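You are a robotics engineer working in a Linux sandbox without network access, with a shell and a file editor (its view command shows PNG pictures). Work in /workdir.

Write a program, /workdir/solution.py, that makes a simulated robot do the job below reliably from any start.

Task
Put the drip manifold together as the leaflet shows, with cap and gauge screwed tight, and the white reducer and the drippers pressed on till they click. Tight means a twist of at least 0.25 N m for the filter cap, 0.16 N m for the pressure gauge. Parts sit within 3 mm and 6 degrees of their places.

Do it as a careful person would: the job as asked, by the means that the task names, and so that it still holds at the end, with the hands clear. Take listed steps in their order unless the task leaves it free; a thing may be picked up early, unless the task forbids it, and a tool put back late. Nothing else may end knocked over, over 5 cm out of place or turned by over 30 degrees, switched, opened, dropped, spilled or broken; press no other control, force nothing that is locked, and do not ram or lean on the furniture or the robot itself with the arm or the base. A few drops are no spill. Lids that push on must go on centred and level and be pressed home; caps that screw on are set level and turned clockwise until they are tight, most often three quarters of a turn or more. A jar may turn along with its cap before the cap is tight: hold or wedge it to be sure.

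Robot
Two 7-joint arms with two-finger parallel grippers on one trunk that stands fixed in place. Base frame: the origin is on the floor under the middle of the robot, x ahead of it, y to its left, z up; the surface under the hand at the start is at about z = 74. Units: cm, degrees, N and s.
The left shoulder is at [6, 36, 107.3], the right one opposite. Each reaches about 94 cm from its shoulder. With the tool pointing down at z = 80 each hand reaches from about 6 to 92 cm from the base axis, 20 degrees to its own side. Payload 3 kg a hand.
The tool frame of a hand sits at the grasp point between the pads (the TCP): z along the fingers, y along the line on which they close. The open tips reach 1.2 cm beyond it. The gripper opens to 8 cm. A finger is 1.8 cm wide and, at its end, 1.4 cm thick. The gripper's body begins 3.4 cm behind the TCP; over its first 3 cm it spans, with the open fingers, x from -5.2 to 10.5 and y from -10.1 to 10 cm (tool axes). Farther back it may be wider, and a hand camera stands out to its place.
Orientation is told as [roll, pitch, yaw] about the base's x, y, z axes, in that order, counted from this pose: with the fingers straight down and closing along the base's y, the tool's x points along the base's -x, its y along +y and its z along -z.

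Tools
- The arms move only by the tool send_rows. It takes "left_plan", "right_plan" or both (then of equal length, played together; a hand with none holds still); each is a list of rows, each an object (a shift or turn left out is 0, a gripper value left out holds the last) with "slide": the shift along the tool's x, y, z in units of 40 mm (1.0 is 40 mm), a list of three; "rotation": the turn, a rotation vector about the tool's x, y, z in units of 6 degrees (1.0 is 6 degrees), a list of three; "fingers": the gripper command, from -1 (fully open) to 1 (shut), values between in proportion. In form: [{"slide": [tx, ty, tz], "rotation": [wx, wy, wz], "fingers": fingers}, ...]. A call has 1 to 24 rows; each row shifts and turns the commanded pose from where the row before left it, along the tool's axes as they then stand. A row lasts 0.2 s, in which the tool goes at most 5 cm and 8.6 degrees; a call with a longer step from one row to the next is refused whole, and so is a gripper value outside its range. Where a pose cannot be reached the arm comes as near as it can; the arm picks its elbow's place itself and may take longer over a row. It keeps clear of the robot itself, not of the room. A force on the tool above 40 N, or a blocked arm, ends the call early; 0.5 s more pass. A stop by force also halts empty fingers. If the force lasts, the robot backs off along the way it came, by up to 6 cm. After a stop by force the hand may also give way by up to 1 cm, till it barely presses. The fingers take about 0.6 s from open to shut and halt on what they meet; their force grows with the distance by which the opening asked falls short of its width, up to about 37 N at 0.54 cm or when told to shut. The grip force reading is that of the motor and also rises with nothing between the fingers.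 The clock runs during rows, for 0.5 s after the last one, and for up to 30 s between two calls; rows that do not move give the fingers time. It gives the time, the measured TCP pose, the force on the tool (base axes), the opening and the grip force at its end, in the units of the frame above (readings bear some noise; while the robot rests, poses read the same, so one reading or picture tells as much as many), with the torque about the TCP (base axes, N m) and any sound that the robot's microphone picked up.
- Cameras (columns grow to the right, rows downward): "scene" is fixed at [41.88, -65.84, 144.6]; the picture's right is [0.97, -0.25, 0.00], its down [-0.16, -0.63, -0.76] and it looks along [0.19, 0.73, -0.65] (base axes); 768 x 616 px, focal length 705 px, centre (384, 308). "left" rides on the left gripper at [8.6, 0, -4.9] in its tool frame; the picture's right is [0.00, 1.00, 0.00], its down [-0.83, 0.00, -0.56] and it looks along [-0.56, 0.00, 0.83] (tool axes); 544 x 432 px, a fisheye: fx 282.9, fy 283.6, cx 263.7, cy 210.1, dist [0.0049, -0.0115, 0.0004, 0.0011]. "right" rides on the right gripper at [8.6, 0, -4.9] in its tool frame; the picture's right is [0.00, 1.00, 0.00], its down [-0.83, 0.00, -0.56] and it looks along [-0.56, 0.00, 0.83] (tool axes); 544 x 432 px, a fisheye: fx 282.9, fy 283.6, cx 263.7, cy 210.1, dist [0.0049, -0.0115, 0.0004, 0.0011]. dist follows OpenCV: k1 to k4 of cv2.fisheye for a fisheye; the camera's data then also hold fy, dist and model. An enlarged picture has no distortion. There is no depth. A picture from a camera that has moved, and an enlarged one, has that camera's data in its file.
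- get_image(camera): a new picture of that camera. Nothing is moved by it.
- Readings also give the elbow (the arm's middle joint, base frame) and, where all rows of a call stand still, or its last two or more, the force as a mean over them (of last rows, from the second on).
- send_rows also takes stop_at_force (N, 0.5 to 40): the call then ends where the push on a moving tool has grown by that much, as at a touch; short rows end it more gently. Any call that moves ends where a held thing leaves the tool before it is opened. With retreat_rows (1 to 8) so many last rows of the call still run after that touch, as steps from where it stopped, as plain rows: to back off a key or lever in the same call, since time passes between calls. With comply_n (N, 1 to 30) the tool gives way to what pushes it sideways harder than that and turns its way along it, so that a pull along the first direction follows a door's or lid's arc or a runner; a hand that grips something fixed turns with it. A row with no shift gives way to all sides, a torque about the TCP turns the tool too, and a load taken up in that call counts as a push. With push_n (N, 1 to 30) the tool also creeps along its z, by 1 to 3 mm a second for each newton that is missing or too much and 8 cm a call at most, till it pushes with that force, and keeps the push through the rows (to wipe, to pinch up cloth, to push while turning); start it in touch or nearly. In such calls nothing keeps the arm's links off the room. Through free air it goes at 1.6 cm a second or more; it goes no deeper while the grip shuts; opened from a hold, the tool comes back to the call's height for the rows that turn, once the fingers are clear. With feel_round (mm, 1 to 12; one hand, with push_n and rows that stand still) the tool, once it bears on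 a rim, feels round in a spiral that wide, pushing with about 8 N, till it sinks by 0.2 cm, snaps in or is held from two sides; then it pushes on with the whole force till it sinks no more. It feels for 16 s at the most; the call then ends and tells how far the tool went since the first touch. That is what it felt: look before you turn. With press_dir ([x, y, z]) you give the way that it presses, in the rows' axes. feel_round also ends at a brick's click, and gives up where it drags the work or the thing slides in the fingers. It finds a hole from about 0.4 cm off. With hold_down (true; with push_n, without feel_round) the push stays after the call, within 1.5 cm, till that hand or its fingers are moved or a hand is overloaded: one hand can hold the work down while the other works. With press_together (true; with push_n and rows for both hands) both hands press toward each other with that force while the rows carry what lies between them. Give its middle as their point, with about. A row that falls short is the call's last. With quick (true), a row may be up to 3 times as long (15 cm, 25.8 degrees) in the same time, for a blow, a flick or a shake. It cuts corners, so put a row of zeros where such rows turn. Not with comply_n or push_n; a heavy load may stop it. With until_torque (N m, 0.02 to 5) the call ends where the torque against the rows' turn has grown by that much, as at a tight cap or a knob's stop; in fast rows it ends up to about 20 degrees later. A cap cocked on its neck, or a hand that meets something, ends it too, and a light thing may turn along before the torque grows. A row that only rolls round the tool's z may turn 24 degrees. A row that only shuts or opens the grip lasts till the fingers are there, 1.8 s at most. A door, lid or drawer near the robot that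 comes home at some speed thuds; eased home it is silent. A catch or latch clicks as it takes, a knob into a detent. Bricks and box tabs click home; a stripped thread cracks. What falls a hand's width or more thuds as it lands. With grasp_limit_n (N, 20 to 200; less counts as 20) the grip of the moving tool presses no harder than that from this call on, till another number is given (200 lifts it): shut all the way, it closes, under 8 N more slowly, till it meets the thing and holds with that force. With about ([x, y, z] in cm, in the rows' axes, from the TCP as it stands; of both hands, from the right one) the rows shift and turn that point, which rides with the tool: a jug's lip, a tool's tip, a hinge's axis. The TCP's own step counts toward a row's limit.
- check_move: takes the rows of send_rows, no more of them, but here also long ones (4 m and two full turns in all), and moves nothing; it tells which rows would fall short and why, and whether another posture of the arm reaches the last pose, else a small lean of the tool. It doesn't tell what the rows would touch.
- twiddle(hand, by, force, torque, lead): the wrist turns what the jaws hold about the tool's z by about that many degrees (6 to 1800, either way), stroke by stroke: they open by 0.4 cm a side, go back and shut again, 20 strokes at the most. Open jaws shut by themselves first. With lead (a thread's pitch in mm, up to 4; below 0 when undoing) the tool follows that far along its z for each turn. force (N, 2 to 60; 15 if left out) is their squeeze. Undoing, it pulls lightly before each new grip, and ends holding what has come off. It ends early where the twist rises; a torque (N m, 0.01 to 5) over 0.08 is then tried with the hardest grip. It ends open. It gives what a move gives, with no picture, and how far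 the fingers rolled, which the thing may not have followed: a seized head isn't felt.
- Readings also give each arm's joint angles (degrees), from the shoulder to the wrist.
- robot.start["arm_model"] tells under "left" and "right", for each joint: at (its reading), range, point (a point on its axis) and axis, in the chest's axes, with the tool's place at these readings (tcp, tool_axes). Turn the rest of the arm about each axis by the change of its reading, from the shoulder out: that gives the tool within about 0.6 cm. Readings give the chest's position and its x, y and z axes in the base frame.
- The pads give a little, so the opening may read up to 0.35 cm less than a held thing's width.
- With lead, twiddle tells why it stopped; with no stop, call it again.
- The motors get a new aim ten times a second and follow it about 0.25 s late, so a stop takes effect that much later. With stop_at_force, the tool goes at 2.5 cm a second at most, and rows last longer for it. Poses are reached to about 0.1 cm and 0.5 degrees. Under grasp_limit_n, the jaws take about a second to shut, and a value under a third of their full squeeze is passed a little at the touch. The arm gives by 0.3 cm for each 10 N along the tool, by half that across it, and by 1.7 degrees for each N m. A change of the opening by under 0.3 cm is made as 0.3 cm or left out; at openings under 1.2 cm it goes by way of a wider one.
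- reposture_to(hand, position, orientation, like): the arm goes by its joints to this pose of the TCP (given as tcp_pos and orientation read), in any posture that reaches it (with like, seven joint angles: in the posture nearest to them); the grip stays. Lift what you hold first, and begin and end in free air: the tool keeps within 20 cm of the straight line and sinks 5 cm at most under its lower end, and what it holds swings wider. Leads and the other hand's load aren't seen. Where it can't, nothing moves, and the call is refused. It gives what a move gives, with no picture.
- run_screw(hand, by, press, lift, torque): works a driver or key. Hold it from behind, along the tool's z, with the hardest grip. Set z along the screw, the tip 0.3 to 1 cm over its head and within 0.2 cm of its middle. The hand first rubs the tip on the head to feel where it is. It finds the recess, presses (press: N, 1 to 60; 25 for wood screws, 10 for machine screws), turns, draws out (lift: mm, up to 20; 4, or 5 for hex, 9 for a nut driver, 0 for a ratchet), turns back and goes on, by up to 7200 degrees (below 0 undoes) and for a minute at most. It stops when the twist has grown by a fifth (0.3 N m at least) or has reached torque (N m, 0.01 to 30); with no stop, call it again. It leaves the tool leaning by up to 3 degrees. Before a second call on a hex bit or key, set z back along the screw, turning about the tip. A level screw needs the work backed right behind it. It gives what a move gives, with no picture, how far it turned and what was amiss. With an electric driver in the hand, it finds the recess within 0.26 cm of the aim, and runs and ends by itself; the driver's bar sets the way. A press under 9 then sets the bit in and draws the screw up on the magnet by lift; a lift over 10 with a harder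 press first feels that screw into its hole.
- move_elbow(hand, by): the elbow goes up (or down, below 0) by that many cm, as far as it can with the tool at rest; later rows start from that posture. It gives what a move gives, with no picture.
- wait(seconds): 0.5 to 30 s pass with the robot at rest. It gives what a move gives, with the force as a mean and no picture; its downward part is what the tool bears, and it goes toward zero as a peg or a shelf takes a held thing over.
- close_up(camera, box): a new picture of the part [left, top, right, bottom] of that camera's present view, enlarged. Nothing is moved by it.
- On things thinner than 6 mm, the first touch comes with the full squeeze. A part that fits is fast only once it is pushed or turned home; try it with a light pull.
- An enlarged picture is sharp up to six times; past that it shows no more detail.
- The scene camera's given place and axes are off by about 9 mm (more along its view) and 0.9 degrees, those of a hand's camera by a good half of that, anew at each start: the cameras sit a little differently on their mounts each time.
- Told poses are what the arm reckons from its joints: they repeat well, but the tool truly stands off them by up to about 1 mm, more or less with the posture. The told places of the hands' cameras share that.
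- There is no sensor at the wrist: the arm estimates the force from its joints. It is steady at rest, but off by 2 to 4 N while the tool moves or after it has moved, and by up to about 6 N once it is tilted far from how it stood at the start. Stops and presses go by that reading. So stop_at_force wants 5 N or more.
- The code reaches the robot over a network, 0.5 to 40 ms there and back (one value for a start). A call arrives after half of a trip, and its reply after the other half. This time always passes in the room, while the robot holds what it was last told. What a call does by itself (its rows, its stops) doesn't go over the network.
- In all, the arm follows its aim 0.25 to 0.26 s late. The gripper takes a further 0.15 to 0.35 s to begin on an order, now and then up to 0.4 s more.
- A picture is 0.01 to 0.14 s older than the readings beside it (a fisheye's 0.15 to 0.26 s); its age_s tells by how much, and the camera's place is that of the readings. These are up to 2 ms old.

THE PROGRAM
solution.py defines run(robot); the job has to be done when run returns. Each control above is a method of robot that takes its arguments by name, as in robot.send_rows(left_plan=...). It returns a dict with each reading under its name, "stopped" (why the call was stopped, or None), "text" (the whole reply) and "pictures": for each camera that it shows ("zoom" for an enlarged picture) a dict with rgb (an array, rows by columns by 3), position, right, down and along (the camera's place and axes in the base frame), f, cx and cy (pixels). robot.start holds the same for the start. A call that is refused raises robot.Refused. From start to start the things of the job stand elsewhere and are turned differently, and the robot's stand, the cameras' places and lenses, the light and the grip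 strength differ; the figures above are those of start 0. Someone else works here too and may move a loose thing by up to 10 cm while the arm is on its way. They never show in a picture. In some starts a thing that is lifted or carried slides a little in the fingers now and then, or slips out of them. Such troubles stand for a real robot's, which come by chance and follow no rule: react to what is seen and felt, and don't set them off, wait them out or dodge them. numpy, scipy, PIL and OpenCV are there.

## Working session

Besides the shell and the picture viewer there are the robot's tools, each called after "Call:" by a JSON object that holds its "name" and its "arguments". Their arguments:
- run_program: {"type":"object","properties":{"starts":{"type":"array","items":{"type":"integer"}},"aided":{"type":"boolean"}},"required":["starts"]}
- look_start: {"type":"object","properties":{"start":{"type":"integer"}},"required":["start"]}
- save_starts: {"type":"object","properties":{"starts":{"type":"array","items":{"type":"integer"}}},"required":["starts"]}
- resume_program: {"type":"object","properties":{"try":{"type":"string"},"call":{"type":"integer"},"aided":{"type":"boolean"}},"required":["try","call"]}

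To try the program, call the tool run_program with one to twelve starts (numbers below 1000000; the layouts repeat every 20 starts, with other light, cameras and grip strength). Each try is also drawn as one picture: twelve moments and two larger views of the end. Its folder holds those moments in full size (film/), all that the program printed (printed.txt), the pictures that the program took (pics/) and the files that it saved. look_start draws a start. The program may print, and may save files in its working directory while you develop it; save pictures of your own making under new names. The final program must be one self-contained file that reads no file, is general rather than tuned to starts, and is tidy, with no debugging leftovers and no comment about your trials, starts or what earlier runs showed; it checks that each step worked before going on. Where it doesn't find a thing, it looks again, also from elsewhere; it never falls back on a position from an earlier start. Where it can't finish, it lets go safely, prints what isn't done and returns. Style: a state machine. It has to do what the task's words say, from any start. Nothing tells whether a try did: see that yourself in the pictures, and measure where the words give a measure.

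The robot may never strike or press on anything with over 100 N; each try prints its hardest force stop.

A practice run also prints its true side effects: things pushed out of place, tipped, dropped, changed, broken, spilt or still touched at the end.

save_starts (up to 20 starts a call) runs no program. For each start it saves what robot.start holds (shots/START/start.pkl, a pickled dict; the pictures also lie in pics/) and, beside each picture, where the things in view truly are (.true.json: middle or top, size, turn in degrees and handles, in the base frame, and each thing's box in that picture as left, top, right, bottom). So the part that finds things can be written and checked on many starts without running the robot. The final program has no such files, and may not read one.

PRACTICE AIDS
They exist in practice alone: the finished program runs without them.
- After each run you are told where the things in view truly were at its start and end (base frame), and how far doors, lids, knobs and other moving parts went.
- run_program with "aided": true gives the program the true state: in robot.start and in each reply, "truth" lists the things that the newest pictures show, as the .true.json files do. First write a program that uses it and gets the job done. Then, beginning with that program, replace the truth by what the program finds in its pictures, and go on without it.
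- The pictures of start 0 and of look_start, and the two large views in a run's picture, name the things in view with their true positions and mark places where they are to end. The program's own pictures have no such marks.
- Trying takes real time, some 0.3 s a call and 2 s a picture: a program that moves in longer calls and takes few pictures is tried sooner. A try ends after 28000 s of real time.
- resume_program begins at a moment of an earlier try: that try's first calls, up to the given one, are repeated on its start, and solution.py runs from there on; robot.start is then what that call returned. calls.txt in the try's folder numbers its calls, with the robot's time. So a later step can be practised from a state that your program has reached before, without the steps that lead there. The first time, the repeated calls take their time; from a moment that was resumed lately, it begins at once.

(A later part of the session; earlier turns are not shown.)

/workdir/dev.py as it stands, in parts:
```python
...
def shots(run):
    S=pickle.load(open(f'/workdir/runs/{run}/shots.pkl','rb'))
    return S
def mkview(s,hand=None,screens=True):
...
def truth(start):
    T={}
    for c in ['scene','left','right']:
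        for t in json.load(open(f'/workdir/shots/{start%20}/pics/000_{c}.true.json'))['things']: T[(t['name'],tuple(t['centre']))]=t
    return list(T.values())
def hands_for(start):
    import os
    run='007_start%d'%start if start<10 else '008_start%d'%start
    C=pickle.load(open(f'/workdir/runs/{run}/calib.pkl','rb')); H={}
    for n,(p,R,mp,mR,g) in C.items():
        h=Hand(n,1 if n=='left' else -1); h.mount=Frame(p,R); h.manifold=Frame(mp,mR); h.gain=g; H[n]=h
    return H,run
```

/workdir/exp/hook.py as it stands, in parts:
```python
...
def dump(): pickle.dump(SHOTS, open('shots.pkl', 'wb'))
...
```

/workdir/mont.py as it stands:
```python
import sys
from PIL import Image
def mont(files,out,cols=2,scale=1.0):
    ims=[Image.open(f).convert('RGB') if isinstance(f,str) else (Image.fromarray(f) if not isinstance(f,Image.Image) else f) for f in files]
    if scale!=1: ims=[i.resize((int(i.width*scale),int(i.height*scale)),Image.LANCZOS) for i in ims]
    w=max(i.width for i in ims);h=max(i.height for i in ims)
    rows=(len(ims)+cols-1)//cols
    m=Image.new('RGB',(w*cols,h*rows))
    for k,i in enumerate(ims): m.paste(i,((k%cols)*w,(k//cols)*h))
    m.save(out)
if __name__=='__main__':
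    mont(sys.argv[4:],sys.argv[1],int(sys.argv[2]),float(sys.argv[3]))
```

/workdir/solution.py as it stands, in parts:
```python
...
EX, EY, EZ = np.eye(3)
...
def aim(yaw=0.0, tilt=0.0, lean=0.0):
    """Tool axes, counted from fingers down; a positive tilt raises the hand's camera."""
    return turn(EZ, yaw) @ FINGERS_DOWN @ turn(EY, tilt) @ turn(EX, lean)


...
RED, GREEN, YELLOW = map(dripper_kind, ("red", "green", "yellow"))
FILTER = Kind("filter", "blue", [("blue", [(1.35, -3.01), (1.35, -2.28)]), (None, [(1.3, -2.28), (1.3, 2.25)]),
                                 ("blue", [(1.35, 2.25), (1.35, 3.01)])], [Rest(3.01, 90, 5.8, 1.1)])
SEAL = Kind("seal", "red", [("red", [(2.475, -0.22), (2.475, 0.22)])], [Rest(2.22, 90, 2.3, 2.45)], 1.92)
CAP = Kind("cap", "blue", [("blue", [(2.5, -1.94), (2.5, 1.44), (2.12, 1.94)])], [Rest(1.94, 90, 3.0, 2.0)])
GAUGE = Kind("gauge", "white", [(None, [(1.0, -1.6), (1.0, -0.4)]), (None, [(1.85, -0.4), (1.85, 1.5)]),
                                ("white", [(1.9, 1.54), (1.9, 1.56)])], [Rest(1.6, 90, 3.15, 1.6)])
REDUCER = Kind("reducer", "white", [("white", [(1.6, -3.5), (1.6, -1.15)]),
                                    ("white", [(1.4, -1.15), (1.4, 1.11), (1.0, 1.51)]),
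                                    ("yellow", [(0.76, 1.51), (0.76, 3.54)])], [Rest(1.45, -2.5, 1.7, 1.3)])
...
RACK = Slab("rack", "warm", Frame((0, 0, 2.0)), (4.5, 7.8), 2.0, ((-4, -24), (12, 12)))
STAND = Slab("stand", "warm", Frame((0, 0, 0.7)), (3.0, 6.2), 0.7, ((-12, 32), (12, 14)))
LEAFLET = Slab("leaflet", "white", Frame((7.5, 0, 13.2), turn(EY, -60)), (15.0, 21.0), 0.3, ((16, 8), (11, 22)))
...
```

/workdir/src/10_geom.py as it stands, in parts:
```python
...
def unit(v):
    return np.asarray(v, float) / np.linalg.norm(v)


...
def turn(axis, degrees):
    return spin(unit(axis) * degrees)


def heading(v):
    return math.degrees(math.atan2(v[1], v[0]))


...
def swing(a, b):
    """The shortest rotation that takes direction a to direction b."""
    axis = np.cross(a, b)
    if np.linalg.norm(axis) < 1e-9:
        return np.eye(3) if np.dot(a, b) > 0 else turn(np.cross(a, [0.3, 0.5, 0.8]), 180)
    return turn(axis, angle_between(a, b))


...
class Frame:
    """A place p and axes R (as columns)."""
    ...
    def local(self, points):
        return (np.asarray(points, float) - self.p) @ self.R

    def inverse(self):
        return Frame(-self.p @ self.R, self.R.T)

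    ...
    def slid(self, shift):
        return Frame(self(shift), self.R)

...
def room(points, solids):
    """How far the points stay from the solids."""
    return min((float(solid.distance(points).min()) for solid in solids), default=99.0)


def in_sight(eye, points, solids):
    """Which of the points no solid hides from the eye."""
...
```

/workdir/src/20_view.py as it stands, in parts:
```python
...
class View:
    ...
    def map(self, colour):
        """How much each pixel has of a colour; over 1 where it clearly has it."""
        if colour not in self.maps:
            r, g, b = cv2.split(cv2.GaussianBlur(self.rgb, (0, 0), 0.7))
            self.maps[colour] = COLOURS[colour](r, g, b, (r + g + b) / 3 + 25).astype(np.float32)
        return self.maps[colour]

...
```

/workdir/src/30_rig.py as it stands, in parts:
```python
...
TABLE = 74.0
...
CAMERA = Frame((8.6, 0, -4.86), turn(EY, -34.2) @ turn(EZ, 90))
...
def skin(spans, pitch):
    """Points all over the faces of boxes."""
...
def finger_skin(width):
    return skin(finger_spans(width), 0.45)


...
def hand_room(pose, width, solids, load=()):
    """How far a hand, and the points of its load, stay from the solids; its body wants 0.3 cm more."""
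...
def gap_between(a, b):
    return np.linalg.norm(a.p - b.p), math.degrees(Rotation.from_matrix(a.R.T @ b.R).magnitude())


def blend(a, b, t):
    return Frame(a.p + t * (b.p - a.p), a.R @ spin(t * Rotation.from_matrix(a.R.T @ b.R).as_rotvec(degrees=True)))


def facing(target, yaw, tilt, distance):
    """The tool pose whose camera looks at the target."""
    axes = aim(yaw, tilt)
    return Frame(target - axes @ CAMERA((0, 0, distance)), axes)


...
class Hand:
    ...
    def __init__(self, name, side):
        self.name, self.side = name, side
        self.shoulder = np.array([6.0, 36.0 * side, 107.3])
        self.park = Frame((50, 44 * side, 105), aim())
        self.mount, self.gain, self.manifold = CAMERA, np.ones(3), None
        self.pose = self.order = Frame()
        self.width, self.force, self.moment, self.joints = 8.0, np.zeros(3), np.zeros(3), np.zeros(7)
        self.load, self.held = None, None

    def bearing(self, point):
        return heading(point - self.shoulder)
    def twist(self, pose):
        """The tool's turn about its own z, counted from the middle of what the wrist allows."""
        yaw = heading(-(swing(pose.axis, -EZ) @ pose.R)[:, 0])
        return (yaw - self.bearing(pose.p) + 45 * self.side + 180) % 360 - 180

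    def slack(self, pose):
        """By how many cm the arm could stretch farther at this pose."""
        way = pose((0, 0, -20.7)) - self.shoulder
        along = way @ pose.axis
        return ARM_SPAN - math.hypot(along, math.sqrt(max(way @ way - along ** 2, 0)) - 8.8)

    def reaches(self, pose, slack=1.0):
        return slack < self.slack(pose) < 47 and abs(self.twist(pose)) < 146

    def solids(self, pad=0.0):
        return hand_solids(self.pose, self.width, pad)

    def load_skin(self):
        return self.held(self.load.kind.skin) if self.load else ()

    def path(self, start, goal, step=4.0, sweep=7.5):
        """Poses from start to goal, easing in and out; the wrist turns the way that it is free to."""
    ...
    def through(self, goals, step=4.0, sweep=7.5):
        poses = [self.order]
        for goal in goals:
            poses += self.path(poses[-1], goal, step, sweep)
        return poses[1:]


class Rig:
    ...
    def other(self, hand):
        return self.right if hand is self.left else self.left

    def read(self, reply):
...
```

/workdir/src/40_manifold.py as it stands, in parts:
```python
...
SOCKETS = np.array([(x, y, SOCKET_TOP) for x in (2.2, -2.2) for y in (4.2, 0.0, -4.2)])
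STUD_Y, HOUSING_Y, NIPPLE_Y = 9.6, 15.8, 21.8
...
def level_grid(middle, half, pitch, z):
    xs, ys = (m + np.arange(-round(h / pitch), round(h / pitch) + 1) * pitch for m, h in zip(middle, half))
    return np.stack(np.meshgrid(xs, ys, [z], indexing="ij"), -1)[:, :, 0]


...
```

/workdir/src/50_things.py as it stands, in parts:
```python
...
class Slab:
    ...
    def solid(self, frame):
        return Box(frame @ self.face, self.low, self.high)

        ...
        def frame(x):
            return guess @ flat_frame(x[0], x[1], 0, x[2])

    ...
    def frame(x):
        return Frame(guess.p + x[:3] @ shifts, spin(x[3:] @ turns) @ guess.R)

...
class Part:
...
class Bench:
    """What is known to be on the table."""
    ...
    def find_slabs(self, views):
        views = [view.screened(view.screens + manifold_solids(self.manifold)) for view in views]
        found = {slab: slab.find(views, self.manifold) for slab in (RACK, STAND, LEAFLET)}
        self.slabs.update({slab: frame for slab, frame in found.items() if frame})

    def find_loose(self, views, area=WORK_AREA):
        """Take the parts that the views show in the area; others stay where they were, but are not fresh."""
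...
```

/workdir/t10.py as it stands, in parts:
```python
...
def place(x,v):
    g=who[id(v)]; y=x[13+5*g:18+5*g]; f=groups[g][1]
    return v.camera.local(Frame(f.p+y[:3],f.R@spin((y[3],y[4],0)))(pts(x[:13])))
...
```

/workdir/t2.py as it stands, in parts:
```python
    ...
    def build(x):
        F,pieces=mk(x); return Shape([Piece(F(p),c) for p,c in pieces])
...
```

View /workdir/v/m.png

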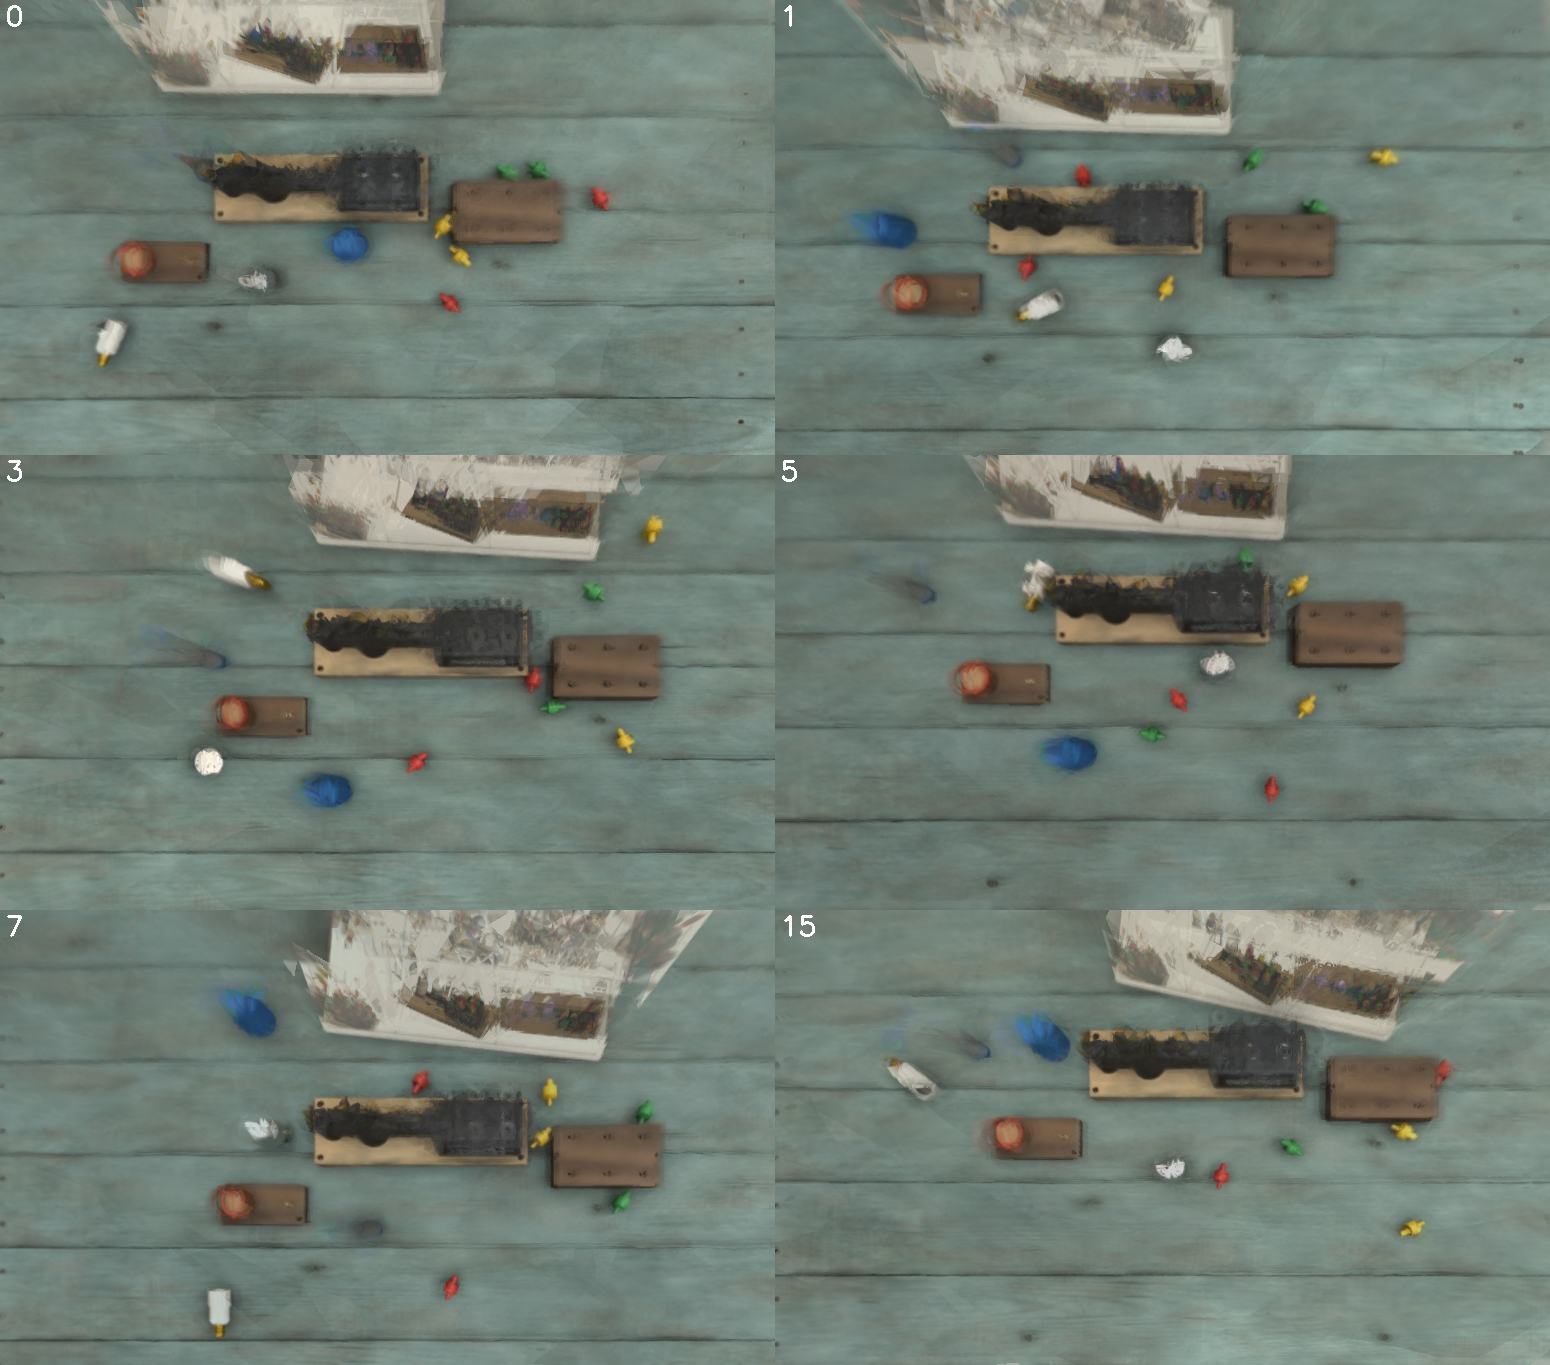

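```bash
cd /workdir && ls runs | tail -22; cut -c1-220 runs/022*/printed.txt | grep -v '^turn' | head -70; python3 -c "
from dev import *
print(truth(0)[0]); print({t['name'] for t in truth(0)})"; ls runs/022*; tail -5 runs/022*/calls.txt | cut -c1-200
```

```text
012_start10
012_start16
012_start17
013_start10
013_start17
014_start17
015_start10
016_start10
016_start17
017_start10
017_start17
018_start10
018_start17
019_start10
019_start16
019_start17
020_start10
020_start16
020_start17
021_start11
022_start2
023_start2
found gauge [69.22 28.97 75.62] [ 0.01 -0.    1.  ] 0.93
gauge t 13.1 [69.22, 28.98, 76.26] [0.2, 0.0, -0.1] F [1.5, -0.6, -0.1] M [0.13, 0.19, -0.09] w 4.12 32.1 
gauge in hand shift [-0.35  0.07  0.1 ] axis [-0.03  0.02  1.  ] 0.69
set t 21.2 [69.11, -9.23, 82.43] [0.1, -0.2, -44.9] F [-0.1, 0.6, -0.2] M [-0.05, 0.15, -0.11] w 4.12 32.1 {'stopped': "stopped in row 6 (left hand): the force on the tool changed by as much as was asked; the commanded p
time: 81.2
left_tcp_pos: [68.96, -9.26, 80.21]
left_orientation: [0.2, 0.3, -65.2]
left_force: [0.7, 0.5, 0.0]
left_moment: [0.02, 0.11, -0.42]
left_grip_width: 2.32
left_gripper_force: 31.4
left_joint angles: [29.6, 63.4, 10.5, 59.1, -11.5, 58.5, -24.8]
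left_elbow: [33.0, 18.89, 114.2]
right_tcp_pos: [46.01, -44.0, 103.99]
right_orientation: [0.0, 0.1, 0.1]
right_force: [-0.6, 0.7, 0.2]
right_moment: [0.02, -0.11, -0.11]
right_grip_width: 7.99
right_gripper_force: 0.0
right_joint angles: [-3.3,
gauge on shift [-0.11  0.08  0.4 ] axis [-0.02 -0.01  1.  ] 0.87
found reducer [48.15  5.63 75.43] [-0.66  0.74 -0.08] 0.8
twist 44.33996649017439
down t 103.7 [49.75, 3.84, 75.54] [0.1, 4.5, 131.5] F [0.8, -0.2, 1.5] M [0.05, 0.0, 0.1] w 4.61 0.0 
grip t 105.2 [49.8, 3.87, 75.61] [-0.1, 4.5, 131.5] F [-0.9, 0.7, 4.4] M [-0.07, -0.04, 0.08] w 3.09 32.0 
A t 111.3 [48.02, 0.05, 84.48] [-0.5, -45.1, 90.5] F [1.6, -0.7, -2.6] M [0.64, 0.18, 0.2] w 3.08 31.5 
by A shift [-0.   -0.05 -0.01] axis [-0.01  0.01  1.  ] 0.54
by B shift [-0.09 -0.1  -0.1 ] axis [-0.01  0.    1.  ] 0.55
at B t 123.3 [48.06, 2.03, 86.61] [0.4, -44.5, -89.8] F [-0.5, 0.3, 0.8] M [0.09, 0.08, -0.15] w 4.42 0.1 
B grip t 124.4 [48.06, 2.03, 86.61] [0.5, -44.6, -89.8] F [-0.5, 0.0, 1.9] M [0.07, 0.08, -0.24] w 2.73 32.2 
A t 124.4 [48.04, 0.03, 84.49] [-0.4, -45.1, 90.4] F [2.8, -0.6, -2.9] M [0.83, 0.23, 0.28] w 3.08 31.8 
B holds, by A shift [0.17 0.01 0.17] axis [0.06 0.   1.  ] 0.41
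B holds, by B shift [ 0.01 -0.05 -0.08] axis [ 0.01 -0.    1.  ] 0.48
over nipple shift [-0.04 -0.05 -0.12] axis [ 0.01 -0.01  1.  ] 0.64
touch 0.17 t 143.0 [69.03, 2.95, 83.21] [0.2, -0.1, -89.8] F [-1.6, 0.7, 0.9] M [-0.01, -0.06, -0.1] w 2.73 32.5 {'stopped': "stopped in row 14 (left hand): the force on the tool changed by as much as was asked; the comm
step 0.16 t 144.4 [69.02, 2.95, 83.2] [0.3, -0.1, -89.8] F [-1.2, 0.5, 2.6] M [0.02, -0.06, -0.09] w 2.73 32.1 
step 0.16 t 145.7 [69.04, 2.92, 83.2] [0.3, 0.2, -89.9] F [-2.4, 1.7, 6.3] M [-0.06, 0.08, -0.09] w 2.73 31.8 
step 0.15 t 147.1 [69.04, 2.92, 83.19] [0.3, 0.2, -89.9] F [-3.3, 1.3, 8.1] M [-0.08, 0.11, -0.09] w 2.73 32.1 
step 0.15 t 148.4 [69.06, 2.92, 83.19] [0.3, 0.2, -89.9] F [-4.5, 1.7, 11.5] M [-0.04, 0.17, -0.09] w 2.73 32.0 
step 0.14 t 149.8 [69.07, 2.92, 83.18] [0.1, 0.1, -89.9] F [-5.8, 2.5, 13.5] M [-0.05, 0.17, -0.08] w 2.73 31.5 
step 0.13 t 151.1 [69.07, 2.92, 83.17] [0.1, 0.1, -89.9] F [-7.4, 3.3, 16.8] M [-0.02, 0.21, -0.07] w 2.73 32.6 
step 0.05 t 152.4 [68.98, 2.92, 83.09] [0.2, 0.1, -89.9] F [-7.2, 2.1, 15.3] M [0.13, 0.26, -0.05] w 2.73 32.3 {'heard': 'snap'}
time: 152.4
left_tcp_pos: [68.98, 2.92, 83.09]
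left_orientation: [0.2, 0.1, -89.9]
left_force: [-7.2, 2.1, 15.3]
left_mean force: [-8.35, 3.61, 18.66]
left_moment: [0.13, 0.26, -0.05]
left_grip_width: 2.73
left_gripper_force: 32.3
left_joint angles: [47.0, 49.0, -24.2, 85.7, 23.5, 50.3, -74.8]
left_elbow: [28.1, 17.2, 122.39]
right_tcp_pos: [46.06, -44.04, 104.06]
right_orientation: [0.0, 0.1, 0.1]
right_force: [-1.0, 0.7, -1.6]
right_mean force: [-1.03, 0.56, -1.58]
right_moment: [-0.09, -0.06, 0.05]
right_grip_width: 4.58
right_gripper_force: 0.0
right_joint angles: [-140.6, 32.7, 132.1, 145
seated shift [-0.02  0.03  0.  ] axis [-0.    0.02  1.  ] 0.74
found green dripper [60.14 -4.31 74.85] [-0.12  0.99 -0.01] 1.0
found red dripper [ 54.55 -20.28  74.88] [-0.2  -0.98 -0.01] 1.0
twist -8.69838212081126
down t 172.8 [54.95, -18.51, 75.32] [0.0, 0.3, -101.7] F [0.3, 1.5, 0.8] M [-0.16, 0.08, -0.09] w 2.83 0.1 
grip t 173.9 [54.95, -18.51, 75.32] [0.0, 0.3, -102.2] F [0.4, 1.2, 0.6] M [-0.15, 0.11, -0.09] w 0.64 31.8 
A t 179.3 [48.03, -0.03, 84.49] [0.0, -44.9, -90.1] F [-0.8, 0.1, 1.5] M [0.11, 0.12, -0.2] w 0.0 23.4 
by A shift [0. 0. 0.] axis [0. 0. 1.] 0.0
by B shift [ 0.16  0.2  -0.12] axis [0.   0.01 1.  ] 0.03
at B t 191.1 [48.22, -2.18, 85.68] [0.8, -45.1, 90.0] F [1.3, -2.2, -2.2] M [0.88, 0.17, 0.15] w 3.18 0.1 
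{'name': 'mesh filter', 'centre': [77.0, 27.6, 77.0], 'size': [2.7, 2.7, 6.0], 'yaw': -164.0, 'tilt': 0, 'foot_top_z': [74.0, 80.0], 'box': [473, 247, 488, 273]}
{'filter cap', 'pressure gauge', 'pressure reducer', 'mesh filter', 'rubber seal', 'dripper'}
calls.txt
film
film.png
pics
printed.txt
shots.pkl
solution.py
110 214.3 s close_up
111 216.6 s send_rows
112 218.5 s send_rows
113 218.5 s close_up
114 223.1 s send_rows
```

```bash
cd /workdir && for r in 020_start10 020_start16 019_start16 018_start10; do echo == $r; cut -c1-170 runs/$r/printed.txt | head -24; done; for r in 018_start10 019_start16; do echo == $r; sed -n '/^def go/,/^CAL=/p' runs/$r/solution.py | cut -c1-200 | head -48; done
```

```text
== 020_start10
grip t 28.2 [57.99, 37.23, 76.11] w 4.99 2.6  
hop t 30.1 [51.79, 37.19, 75.42] w 4.91 0.0  
table ring [-1.31  0.01 -0.    0.    0.01] 0.02
wall t 40.6 [50.56, 39.28, 75.26] w 0.0 12.4  
lift t 46.6 [69.01, 19.12, 88.08] w 0.0 12.7  
in hand ring [ 0.17  0.65 -0.03  2.67  2.5 ] 0.15
[ 0.01 -0.04  0.05]
above ring [ 0.18 -0.44  0.03 -0.77 -1.43] 0.04
end ring [ 0.1  -0.05  6.67  0.25  0.49] 0.0
== 020_start16
grip t 28.1 [57.9, 37.12, 76.02] w 4.93 13.2  
hop t 28.9 [58.02, 37.13, 77.72] w 4.85 0.3 : the held thing left the tool; the comman 
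hop t 30.6 [51.8, 37.08, 75.31] w 4.84 0.1  
table ring [ 0.  0.  0.  0. -0.] 0.0
wall t 41.4 [51.78, 39.23, 75.29] w 0.01 0.1  
lift t 47.4 [69.12, 19.05, 87.92] w 0.01 0.0  
in hand ring [ 0.51  0.47 -0.01  1.66  4.49] 0.31
[ 0.05  0.04 -0.05]
above ring [ 0.22 -0.22  0.05 -2.4  -1.89] 0.1
end ring [ 0.01 -0.14  6.64 -0.33  0.08] 0.0
== 019_start16
lift t 31.8 [58.02, 37.14, 77.72] [0.0, 0.0, -0.2] F [0.1, -0.8, 0.4] M [-0.01, -0.06, 0.01] w 2.25 19.2 
inhand 2.25 [0.15 0.01 1.08 2.77 1.25] 1.0
top [ 0.16 -0.03 11.42] 2.25 18.9 ring [ 0.07 -0.01 10.29 -2.47  1.03  0.47] 1.0
3.2 [ 0.15 -0.03 11.41] 3.25 0.2 ring [-0.05  0.11 10.12  0.03 -3.22  0.63] 0.06
lowered [ 0.16 -0.06  9.9 ] 3.25 0.7 ring [ 0.13 -0.1  10.11  1.27 -2.59  0.58] 0.11
4.1 [ 0.15 -0.06  9.93] 4.15 0.6 ring [ -0.5    0.03   8.13 -17.26   5.8    0.92] 0.97
neck [0.15 0.06 8.4 ] 4.15 0.0 ring [-0.06  0.14  8.1   1.86 -0.58  0.82] 0.15
open [0.15 0.06 8.4 ] 5.35 0.0 ring [-0.05 -0.01  6.6  -0.42  0.98  1.  ] 0.91
up [ 0.15 -0.01 13.99] 5.35 0.0 ring [-0.61 -0.02  7.51 -0.28  7.63  0.92] 0.96
== 018_start10
grip 76.1 4.85 t 9.7 z 76.04 w 4.99 3.5 [-0.04  0.   -0.26  1.36  0.23] 0.87 
  lift t 10.8 z 76.66 w 4.84 0.8 [-0.17  0.    0.13  0.88 -0.67] 0.99 : the held thing left the tool; 
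  wait t 12.4 z 76.65 w 4.97 4.7 [-0.05 -0.    0.36  1.06  0.2 ] 0.93 
  wait t 17.0 z 76.65 w 4.97 4.2 [-0.04 -0.    0.35  1.12  0.25] 0.95 
grip 76.5 4.85 t 22.1 z 76.5 w 4.99 3.3 [-0.18  0.    0.28  0.02  0.14] 0.9 
  lift t 24.4 z 77.71 w 4.86 0.9 [-0.21  0.02  0.89 -0.28 -0.12] 1.0 
  wait t 26.0 z 77.71 w 4.84 0.1 [-0.04  0.01  1.37  0.02  1.08] 1.0 
  wait t 30.6 z 77.7 w 4.84 0.0 [ 0.01  0.01  1.32 -0.01  1.43] 1.0 
grip 76.1 4.75 t 35.3 z 76.07 w 4.94 4.6 [-0.23  0.   -0.21 -2.34  0.28] 0.92 
  lift t 36.5 z 76.85 w 4.76 1.2 [-0.25  0.01  0.19 -1.47  0.26] 0.97 : the held thing left the tool; 
  wait t 38.1 z 76.86 w 4.97 5.5 [-0.23  0.01  0.6  -1.    0.36] 0.98 
  wait t 42.8 z 76.86 w 4.99 6.2 [-0.22  0.02  0.59 -0.99  0.42] 0.95 
grip 76.1 4.85 t 48.1 z 76.1 w 4.97 2.8 [-0.28  0.01 -0.1   0.98  0.05] 0.93 
  lift t 49.5 z 77.14 w 4.86 1.1 [-0.26  0.01  0.32  1.61  0.31] 1.0 : the held thing left the tool; 
  shut t 50.9 z 77.12 w 4.81 23.4 [-0.17  0.    0.84  0.07  1.14] 0.98 
  wait t 52.5 z 77.12 w 4.89 22.9 [-0.12  0.01  0.8   0.03  1.55] 1.0 
  wait t 57.2 z 77.12 w 4.89 22.9 [-0.1   0.01  0.78 -0.18  1.62] 1.0 
grip 76.5 4.8 t 61.6 z 76.49 w 4.97 3.8 [-0.18 -0.    0.24  1.38  0.15] 0.96 
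  lift t 63.8 z 77.69 w 4.81 0.2 [-0.11  0.01  1.37  1.49  1.08] 1.0 
  shut t 66.0 z 77.71 w 0.0 0.0 [ 0.   0.  -0.3  0.   0. ] 0.0 
  wait t 67.7 z 77.71 w 0.0 0.1 [-0.   0.  -0.3  0.   0. ] 0.0 
  wait t 72.3 z 77.71 w 0.0 0.1 [ 0.   -0.   -0.3   0.02 -0.  ] 0.0 
== 018_start10
def go(rig, L, R):
    load_cal(rig)
    T = {t['name']: t['centre'] for t in rig.robot.start['truth']}
    S = T['rubber seal'][:2]
    rig.move(R, R.park); rig.grip(L, 6.0); rig.move(L, at(*S, 80))
    for z, w, shut in [(76.1, 4.85, 0), (76.5, 4.85, 0), (76.1, 4.75, 0), (76.1, 4.85, 1), (76.5, 4.8, 1)]:
        rig.move(L, at(*S, 79)); rig.move(L, at(*S, z), rest=2)
        inhand(rig, L, 'grip %s %s' % (z, w), rig.grip(L, w))
        inhand(rig, L, '  lift', rig.move(L, at(*S, 77.7), step=0.4))
        if shut: inhand(rig, L, '  shut', rig.grip(L, 0, grasp_limit_n=20))
        inhand(rig, L, '  wait', rig.wait(1)); inhand(rig, L, '  wait', rig.wait(4))
        if not shut: rig.move(L, at(*S, 77.0), step=0.4, stop_at_force=5)
        rig.grip(L, 6.0)

CAL={(705.2, np.float64(41.9)): (0, {'left': [[8.756804630241213, 0.04758394259317283, -5.020640373658249], [[0.007980748391306611, -0.8303336156028372, -0.5572094708949538], [0.9999341164355346, 0.00
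== 019_start16
def go(rig, L, R):
    load_cal(rig)
    T = {t['name']: t['centre'] for t in rig.robot.start['truth']}
    F, S = T['mesh filter'][:2], T['rubber seal'][:2]
    H = L.manifold((0, HOUSING_Y, 0)); H[2] = 74
    rig.move(R, R.park)
    sz = lambda: scene_zoom(rig, H + (0, 0, 8), 3.5)
    rig.move(L, at(*F, 90)); rig.grip(L, 5)
    rig.move(L, at(*F, 80.0), rest=2)
    r = rig.grip(L, 0, grasp_limit_n=20)
    rig.move(L, at(*F, 92), at(H[0], H[1], 89.5), rest=2); rig.move(L, at(H[0], H[1], 89))
    r = rig.move(L, at(H[0], H[1], 84.1), step=0.5, rest=2, stop_at_force=6)
    rig.grip(L, 6.0)
    rig.move(L, at(H[0], H[1], 92), at(*S, 90), at(*S, 79)); rig.move(L, at(*S, 77.02), rest=2)
    rig.grip(L, 0, grasp_limit_n=20)
    d = 77.66 - L.pose.p[2]
    r = rig.send({L: [{'slide': [0, 0, -d / 8]}] * 2 + [{}] * 4}); rig.wait(0.5); say(L, 'lift')
    rig.move(L, at(*S, 88), at(H[0], H[1], 88), step=2.5, rest=2)
    x = inhand(rig, L)
    X, Y = H[0] + x[0], H[1] - x[1]
    rig.move(L, at(X, Y, 84.0 + 0.225 + x[2] + 0.03), step=0.7, rest=2); onneck(rig, L, H, [10.25], 'top')
    rig.grip(L, 3.2); onneck(rig, L, H, [10.25], '3.2')
    rig.move(L, at(X, Y, 83.7), step=0.5); onneck(rig, L, H, [10.25], 'lowered'); sz()
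    rig.grip(L, 4.1); onneck(rig, L, H, [10, 9.2, 8.3], '4.1')
    rig.move(L, at(X, Y, 82.5), step=0.4); rig.wait(2); x = onneck(rig, L, H, [9.2, 8.3], 'neck'); sz()
    rig.grip(L, 5.3); rig.wait(0.5); onneck(rig, L, H, [8.3, 7.5, 6.7], 'open'); sz()
    rig.move(L, at(X, Y, 88)); onneck(rig, L, H, [8.3, 7.5, 6.7], 'up')

CAL={(705.2, np.float64(41.9)): (0, {'left': [[8.756804630241213, 0.04758394259317283, -5.020640373658249], [[0.007980748391306611, -0.8303336156028372, -0.5572094708949538], [0.9999341164355346, 0.00
```

```bash
cd /workdir
python3 - <<'EOF'
import re
p='/workdir/src/30_rig.py'; s=open(p).read()
s=s.replace('''        self.load, self.held = None, None

''','''        self.load, self.held, self.mishaps = None, None, []

''',1)
s=s.replace('''    def reaches(self, pose, slack=1.0):
        return slack < self.slack(pose) < 47 and abs(self.twist(pose)) < 146
''','''    def reaches(self, pose, slack=1.0):
        return slack < self.slack(pose) < 47 and abs(self.twist(pose)) < 146

    def strain(self, pose):
        """A cost for poses near the arm's limits, and near those at which something went wrong."""
        gaps = [gap_between(pose, other) for other in self.mishaps if np.linalg.norm(pose.p - other.p) < 5]
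        return (0.7 * max(0, 4 - self.slack(pose)) + 0.1 * max(0, abs(self.twist(pose)) - 115)
                + sum(8 * max(0, 1 - shift / 5) * max(0, 1 - degrees / 40) for shift, degrees in gaps))
''',1)
open(p,'w').write(s)
EOF
cat > src/60_plan.py <<'EOF'
# ---------------------------------------------------------------- the leaflet's steps, and planning

State = enum.Enum("State", "SURVEY CALIBRATE MAP SEARCH CHOOSE LOOK PICK SET_DOWN HAND_OVER BRING "
                           "LET_GO LAY SCREW PRESS CHECK RECOVER FINISH DONE")

# place: of the fitted part's middle, in the manifold's frame; entry and touch: the heights above it at which
# the part is still free and at which it first bears; then: the state that fastens it; torque: what is tight.
Step = namedtuple("Step", "kind place entry touch then torque", defaults=[0.0])
STEPS = [Step(FILTER, (0, HOUSING_Y, 7.0), 4.6, 0.0, State.LET_GO),
         Step(SEAL, (0, HOUSING_Y, 6.65), 4.6, 3.7, State.LAY),
         Step(CAP, (0, HOUSING_Y, 8.8), 3.6, 0.6, State.SCREW, 0.25),
         Step(GAUGE, (0, STUD_Y, 7.2), 1.4, 0.55, State.SCREW, 0.16),
         Step(REDUCER, (0, NIPPLE_Y, 8.5), 2.5, 0.17, State.PRESS),
         *(Step(kind, SOCKETS[socket] + 0.65 * EZ, 1.9, 0.2, State.PRESS) for kind, socket in
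           ((RED, 0), (RED, 4), (GREEN, 2), (GREEN, 3), (YELLOW, 1), (YELLOW, 5)))]

HOVER = 3.5
HOLD_TILTS = (0, -8, -16, -24, 8, 16, 24)
MEETING = (48.0, 0.0)
SEAL_WALL = 2.15
Seat = namedtuple("Seat", "cost hand tilt yaws")
Grasp = namedtuple("Grasp", "cost hand part pose width span then seat")


def cheapest(options, judge):
    """The best of (cost, ...) options; judge gives one with its full cost, which is no lower, or None."""
    best = None
    for option in sorted(options, key=lambda option: option[0]):
        if best and option[0] >= best[0]:
            break
        judged = judge(option)
        if judged and (not best or judged[0] < best[0]):
            best = judged
    return best


def crowding(gap):
    """A cost for having little room."""
    return 1 / min(gap, 0.8) - 1 / 0.8


def usual_hold(kind, tilt):
    """The part's frame in the tool's, when it is held for fitting."""
    if kind is SEAL:
        return Frame((0, SEAL_WALL, kind.grips.hold), aim(0, tilt)).inverse()
    return Frame((0, 0, kind.grips.hold), aim(0, tilt)).inverse()


def tilt_of(held):
    """0 for a part that is held from its outlet end, -90 crosswise, -180 from its inlet end."""
    return (math.degrees(math.atan2(held.axis[0], -held.axis[2])) + 270) % 360 - 270


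def seat_pose(hand, step, held, yaw, height):
    """The tool pose that holds the part upright, this high above its place."""
    axes = swing(aim(yaw) @ held.axis, EZ) @ aim(yaw)
    return Frame(hand.manifold(step.place) + height * EZ - axes @ held.p, axes)


def open_width(kind):
    """An opening that frees a fitted part."""
    return 1.6 if kind is SEAL else 2 * max(r for r, low, high in kind.drums if high > kind.grips.hold - 1.2) + 0.8


def plan_seat(hand, step, held, solids):
    """The yaw at which the hand can fit the part; for screwing, the longest clockwise run of yaws."""
    middle = hand.bearing(hand.manifold(step.place)) - 45 * hand.side
    lowest = step.entry if step.then is State.LAY else 0.0
    costs = {}
    for yaw in middle + np.arange(140, -141, -10):
        low, high = (seat_pose(hand, step, held, yaw, height) for height in (lowest, step.entry + 1))
        if hand.reaches(low) and hand.reaches(high):
            gap = hand_room(low, open_width(step.kind), solids)
            if gap > 0.1:
                costs[yaw] = hand.strain(low) + crowding(gap) + abs(yaw - middle - 30 * hand.side) / 150
    tilt = tilt_of(held)
    if step.then is State.SCREW:
        good = [yaw for yaw in costs if costs[yaw] < 5]
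        runs = [[yaw for _, yaw in run] for _, run in
                itertools.groupby(enumerate(good), lambda item: round(item[1] - middle + 10 * item[0]))]
        seats = [Seat(abs(tilt) / 4 + np.mean([costs[yaw] for yaw in run]) + 30 / len(run), hand, tilt, run)
                 for run in runs if len(run) > 4]
    else:
        seats = [Seat(abs(tilt) / 4 + cost, hand, tilt, [yaw]) for yaw, cost in costs.items()]
    return min(seats, key=lambda seat: seat.cost, default=None)


def plan_seats(hands, step, solids):
    seats = [plan_seat(hand, step, usual_hold(step.kind, tilt), solids) for hand in hands for tilt in HOLD_TILTS]
    return [seat for seat in seats if seat]


def on_post(part):
    return part.kind is SEAL and part.frame.p[2] > TABLE + 1.9 and abs(part.frame.axis[2]) > 0.97


def fitting_grasps(part, seat):
    """For a part that stands: the hand that fits it takes it as it will hold it there."""
    if part.frame.axis[2] > 0.97 and not on_post(part):
        hold = usual_hold(part.kind, seat.tilt).inverse()
        for yaw in range(0, 360, 15):
            pose = Frame(part.frame.p, swing(EZ, part.frame.axis) @ turn(EZ, yaw)) @ hold
            yield Grasp(seat.cost, seat.hand, part, pose, 0, 0, State.BRING, seat)


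def passing_grasps(part, seat, giver):
    """For a part that lies or stands on its head: the other hand takes it by its inlet end."""
    axis = part.frame.axis
    if part.kind is SEAL or axis[2] > 0.4:
        return
    yaws = range(0, 360, 15) if axis[2] < -0.97 else [heading(axis)]
    for yaw, tilt in itertools.product(yaws, (0, 15, 30, 42) if axis[2] < -0.4 else (0,)):
        pose = Frame(part.frame((0, 0, part.kind.grips.handle)), aim(yaw, tilt))
        opening = seat.tilt - tilt_of(pose.inverse() @ part.frame)
        if opening > 70:
            cost = seat.cost + tilt / 15 + abs(opening - 90) / 10
            yield Grasp(cost, giver, part, pose, 0, 0, State.HAND_OVER, seat)


def moving_grasps(part, hand):
    """Any hold by which the part can be moved to where there is room."""
    axis, kind = part.frame.axis, part.kind
    if on_post(part):
        ways = [(0, (0, 0, kind.grips.hold), aim(yaw)) for yaw in range(0, 360, 15)]
    elif kind is SEAL:
        rim = [(yaw, swing(EZ, axis * np.sign(axis[2])) @ turn(EZ, yaw) @ EY) for yaw in range(0, 360, 15)]
        ways = [(abs(tilt) / 8 + 8 * abs(out[2]) * (out[2] < 0), SEAL_WALL * out + 1.0 * EZ, aim(yaw + flip, tilt))
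                for yaw, out in rim for flip in (0, 180) for tilt in (0, -15, 15)]
    elif abs(axis[2]) > 0.97:
        ways = [(abs(tilt) / 8 + lift, (0, 0, kind.skin[:, 2].max() - max(0.3, 1.2 - lift)), aim(yaw, tilt))
                for yaw in range(0, 360, 15) for tilt in (0, -10, -20, -30, 10, 20, 30, 40) for lift in (0, 0.8)]
    else:
        skews = {0: 0, 12: 1.5, -12: 1.5, 25: 4, -25: 4}
        if np.ptp(kind.skin[:, 2]) < 7.2:
            skews.update({90: 2, 80: 5, -80: 5})
        ways = [(cost + abs(tilt) / 8 + abs(lean) / 3 + 2 * abs(along) + 8 * lift,
                 (kind.grips.waist + along) * axis + lift * EZ, aim(heading(axis) + skew + flip, tilt, lean))
                for skew, cost in skews.items() for flip in (0, 180) for lean in (0, 8, -8)
                for tilt in (0, -10, -20, -30, 10, 20, 30, 40) for lift in (0, 0.7)
                for along in ((0, 0.55, -0.55) if abs(skew) < 45 else (0,))]
    for cost, offset, axes in ways:
        yield Grasp(cost, hand, part, Frame(part.frame.p + offset, axes), 0, 0, State.SET_DOWN, None)


def judge_grasp(grasp, solids):
    """The grasp with its pose clear of the ground, its opening and its full cost; None if it can't be made."""
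    hand, part, pose = grasp.hand, grasp.part, grasp.pose
    if not (hand.reaches(pose) and hand.reaches(pose.moved(HOVER * EZ))) or pose.p[1] * hand.side < -24:
        return None
    points = part.frame(part.kind.skin)
    if part.kind is SEAL and not on_post(part):
        span, widths, clear = 0.6, (1.6, 1.25), 0.05
    else:
        q = pose.local(points)
        between = q[(abs(q[:, 0]) < 0.95) & (q[:, 2] < 2.0), 1]
        span, clear = np.ptp(between), 0.14
        pose = pose.slid((0, (between.max() + between.min()) / 2, 0))
        widths = [width for width in span + np.array([2.0, 1.3, 0.85, 0.55]) if 1.2 < width < 8]
        solids = solids + part.solids()
    ground = points[:, 2].min() if points[:, 2].min() > TABLE + 0.6 and not on_post(part) else TABLE
    best = None
    for width in widths:
        back = max(0, ground + clear - pose(finger_skin(round(width, 1)))[:, 2].min()) / -pose.axis[2]
        raised = pose.slid((0, 0, -back))
        gap = hand_room(raised, width, solids) if back < 0.75 else 0
        if gap > 0.08 and (not best or crowding(gap) + grasp.cost < best.cost - 0.1):
            best = grasp._replace(cost=grasp.cost + crowding(gap), pose=raised, width=width, span=span)
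    return best and best._replace(cost=best.cost + hand.strain(best.pose))


def plan_move(hands, part, solids, extra=0.0):
    options = [grasp._replace(cost=grasp.cost + extra) for hand in hands for grasp in moving_grasps(part, hand)]
    return cheapest(options, lambda grasp: judge_grasp(grasp, solids))


def plan_grasp(hands, part, seats, solids):
    """The best way to take the part toward its seat: straight, by way of the other hand, or by moving it first."""
    if not seats:
        return None
    options = []
    for seat in seats:
        giver = hands[seat.hand is hands[0]]
        options += [*fitting_grasps(part, seat), *passing_grasps(part, seat, giver)]
    detour = min(seat.cost for seat in seats) + 9
    direct = cheapest(options, lambda grasp: judge_grasp(grasp, solids))
    if direct and direct.cost < detour:
        return direct
    moved = plan_move(hands, part, solids, detour)
    return min(filter(None, (direct, moved)), key=lambda grasp: grasp.cost, default=None)


def plan_set_down(hand, axes, solids, givers):
    """A pose that sets the load down in the open, turned so that one of the givers can take it well."""
    kind, held = hand.load.kind, hand.held
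    axis = axes @ held.axis
    rest = min(kind.rests, key=lambda rest: abs(rest.rise - math.degrees(math.asin(np.clip(axis[2], -1, 1)))))
    rested = turn(EZ, heading(axis)) @ turn(EY, -rest.rise) @ EX
    lying = abs(rest.rise) < 80

    def judge(option):
        cost, spot, share, yaw = option
        level = turn(EZ, yaw - heading(axis)) @ blend(Frame(R=axes), Frame(R=swing(axis, rested) @ axes), share).R
        depth = min((hand.load_skin() @ level.T)[:, 2].min(),
                    (finger_skin(round(hand.width + 1.0, 1)) @ level.T)[:, 2].min() - 0.1)
        pose = Frame((*(spot - level @ held.p)[:2], TABLE - depth), level)
        if hand.reaches(pose, 3) and hand_room(pose, round(hand.width + 1.0, 1), solids) > 0.5:
            taken = Frame(spot, aim(yaw))
            if not lying or any(abs(giver.twist(taken)) < 125 for giver in givers):
                return cost + hand.strain(pose), pose

    spots = level_grid((53, 0), (9, 30), 3.0, TABLE + 1).reshape(-1, 3)
    gaps = np.min([solid.distance(spots) for solid in solids], axis=0)
    costs = 2 * np.maximum(0, 10 - gaps) + np.linalg.norm(spots - hand.pose.p, axis=1) / 12
    costs += np.min([np.maximum(0, 4 - spots[:, 1] * giver.side) for giver in givers], axis=0) / 4
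    options = [(costs[i] + 20 * (1 - share) + (abs(yaw) / 60 if lying else 0), spots[i], share, yaw)
               for i in np.argsort(costs)[:12] if gaps[i] > 4.5
               for share in (1, 0.75, 0.5, 0.25, 0) for yaw in range(-180, 180, 15)]
    best = cheapest(options, judge)
    return best and best[1]


def plan_route(hand, goal, solids):
    """Poses that lead clear of the solids to the goal, no higher than need be; None if there is no way."""
    start, load = hand.order, hand.load_skin()
    width = round(hand.width, 1)
    need = min(1.2, min(hand_room(pose, width, solids, load) for pose in (start, goal)) - 0.1)

    def lifted(pose, z, back):
        via = Frame((*pose.p[:2], max(z, pose.p[2])), pose.R)
        inward = unit((hand.shoulder - pose.p) * (1, 1, 0))
        via = via.moved(back * inward)
        return via.moved(inward * np.clip(min(2.0, hand.slack(pose)) - hand.slack(via), 0, 10) * 1.1)

    low = min(start.p[2], goal.p[2])
    ways = [(rise + 1.5 * back + 3 * early, rise, back, early) for rise in (0, 2, 4, 6, 9, 12, 16, 22, 28)
            for back in (0, 6, 14) for early in range(3 if back else 1)]
    for _, rise, back, early in sorted(ways):
        z = low + rise
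        vias = [lifted(start, z, 0), lifted(start, z, back), lifted(goal, z, back), lifted(goal, z, 0), goal]
        vias = vias[:3] + vias[4:] if early == 1 else vias[1:] if early == 2 else vias
        goals = []
        for via in vias:
            if max(gap_between(via, goals[-1] if goals else start)) > 0.3 or via is goal:
                goals.append(via)
        poses = hand.through(goals, 1.5, 7.5)
        if all(hand.reaches(pose, 0.3) or max(gap_between(pose, start)) < 8 for pose in poses[::2]):
            if all(hand_room(pose, width, solids, load) > need for pose in poses):
                return goals
    return None


def plan_viewpoints(hand, target, points, solids, yaw=None):
    """Poses from which the hand's camera sees the points best, from different sides."""
    bearing, scored = hand.bearing(target), []
    for swerve, tilt, distance in itertools.product(range(-120, 121, 30), (15, 32, 0, -15), (20, 25, 31)):
        pose = facing(target, bearing + swerve, tilt, distance)
        if hand.reaches(pose, 2) and pose.p[2] > TABLE + 9:
            hidden = 1 - in_sight(pose(hand.mount.p), points, solids).mean()
            turning = abs((bearing + swerve - (bearing if yaw is None else yaw) + 180) % 360 - 180)
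            scored.append((12 * hidden + abs(tilt - 15) / 20 + distance / 8 + turning / 120 + hand.strain(pose), pose))
    chosen = []
    for _, pose in sorted(scored, key=lambda item: item[0]):
        eye = pose(CAMERA.p)
        if all(np.linalg.norm(eye - other(CAMERA.p)) > 9 for other in chosen) and hand_room(pose, 8.0, solids) > 2:
            chosen.append(pose)
            yield pose


EOF
cat >> dev.py <<'EOF'
VERBOSE=False
def log(*a):
    if VERBOSE: print(*a)
def bench_for(start):
    """Bench built from the saved survey (cached)."""
    import os
    H,run=hands_for(start); f=f'/workdir/v/bench{start}.pkl'
    b=Bench([s.kind for s in STEPS]); b.manifold=H['left'].manifold
    K={k.name:k for k in (RED,GREEN,YELLOW,FILTER,SEAL,CAP,GAUGE,REDUCER,RACK,STAND,LEAFLET)}
    if os.path.exists(f):
        sl,lo=pickle.load(open(f,'rb'))
        b.slabs={K[n]:Frame(p,R) for n,p,R in sl}; b.loose=[Part(K[n],Frame(p,R)) for n,p,R in lo]
    else:
        V=[mkview(x,H.get(x['cam'])) for x in shots(run)]; V=[v for v in V if v.lens is not None]
        b.find_slabs(V[2:8]); b.find_loose(V)
        pickle.dump(([(k.name,x.p,x.R) for k,x in b.slabs.items()],[(p.kind.name,p.frame.p,p.frame.R) for p in b.loose]),open(f,'wb'))
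    for h in H.values(): h.pose=h.order=h.park; h.width=8.0
    return b,(H['left'],H['right'])
EOF
cat > t12.py <<'EOF'
from dev import *
import time
for s in map(int,sys.argv[1:]):
    t=time.time(); b,H=bench_for(s); T=truth(s); P=np.array([x['centre'] for x in T])
    print(s,len(b.loose),len(b.slabs),'err',np.round([np.linalg.norm(P-p.frame.p,axis=1).min() for p in b.loose],2),round(time.time()-t,1),flush=True)
EOF
(python3 t12.py 0 1 2 3 4 5 6 7 8 9 > v/a.txt 2>&1 & python3 t12.py 10 11 12 13 14 15 16 17 18 19 > v/b.txt 2>&1; wait); cat v/a.txt v/b.txt
```

```text
0 11 3 err [0.16 0.24 0.1  0.15 0.18 0.06 0.08 0.09 0.18 0.07 0.15] 10.8
1 11 3 err [0.07 0.1  0.09 0.05 0.08 0.03 0.02 0.03 0.09 0.07 0.17] 10.9
2 10 3 err [0.12 0.06 0.07 0.06 0.06 0.08 0.11 0.07 0.09 0.07] 10.9
3 11 3 err [0.12 0.04 0.15 0.09 0.15 0.14 0.12 0.06 0.06 0.1  0.1 ] 10.9
4 11 3 err [0.02 0.07 0.05 0.06 0.07 0.06 0.03 0.07 0.06 0.11 0.07] 10.8
5 11 3 err [0.06 0.04 0.06 0.05 0.13 0.12 0.05 0.09 0.08 0.05 0.06] 10.7
6 11 3 err [0.19 0.14 0.14 0.15 0.14 0.12 0.14 0.09 0.12 0.09 0.06] 11.3
7 11 3 err [0.07 0.07 0.15 0.08 0.05 0.05 0.11 0.04 0.07 0.1  0.16] 11.3
8 11 3 err [0.08 0.1  0.2  0.08 0.16 0.04 0.05 0.09 0.04 0.04 0.1 ] 11.3
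9 11 3 err [0.1  0.05 0.08 0.09 0.14 0.03 0.08 0.06 0.06 0.12 0.07] 10.2
10 11 3 err [0.06 0.1  0.07 0.07 0.12 0.03 0.04 0.06 0.08 0.12 0.05] 10.8
11 11 3 err [0.08 0.03 0.06 0.03 0.1  0.07 0.05 0.09 0.09 0.04 0.03] 11.5
12 11 3 err [0.05 0.06 0.07 0.02 0.09 0.04 0.06 0.04 0.09 0.07 0.12] 11.3
13 11 3 err [0.03 0.05 0.05 0.05 0.12 0.07 0.06 0.13 0.08 0.09 0.02] 10.9
14 11 3 err [0.05 0.04 0.08 0.03 0.07 0.03 0.06 0.05 0.09 0.13 0.06] 11.6
15 11 3 err [0.05 0.08 0.12 0.05 0.16 0.05 0.08 0.08 0.13 0.07 0.13] 10.1
16 11 3 err [0.05 0.09 0.1  0.07 0.08 0.04 0.12 0.09 0.03 0.09 0.03] 10.5
17 11 3 err [0.08 0.09 0.06 0.07 0.05 0.06 0.06 0.06 0.09 0.12 0.1 ] 12.3
18 11 3 err [0.03 0.05 0.04 0.04 0.07 0.08 0.06 0.04 0.01 0.07 0.12] 11.4
19 11 3 err [0.1  0.05 0.12 0.04 0.05 0.05 0.06 0.04 0.1  0.12 0.12] 10.6
```

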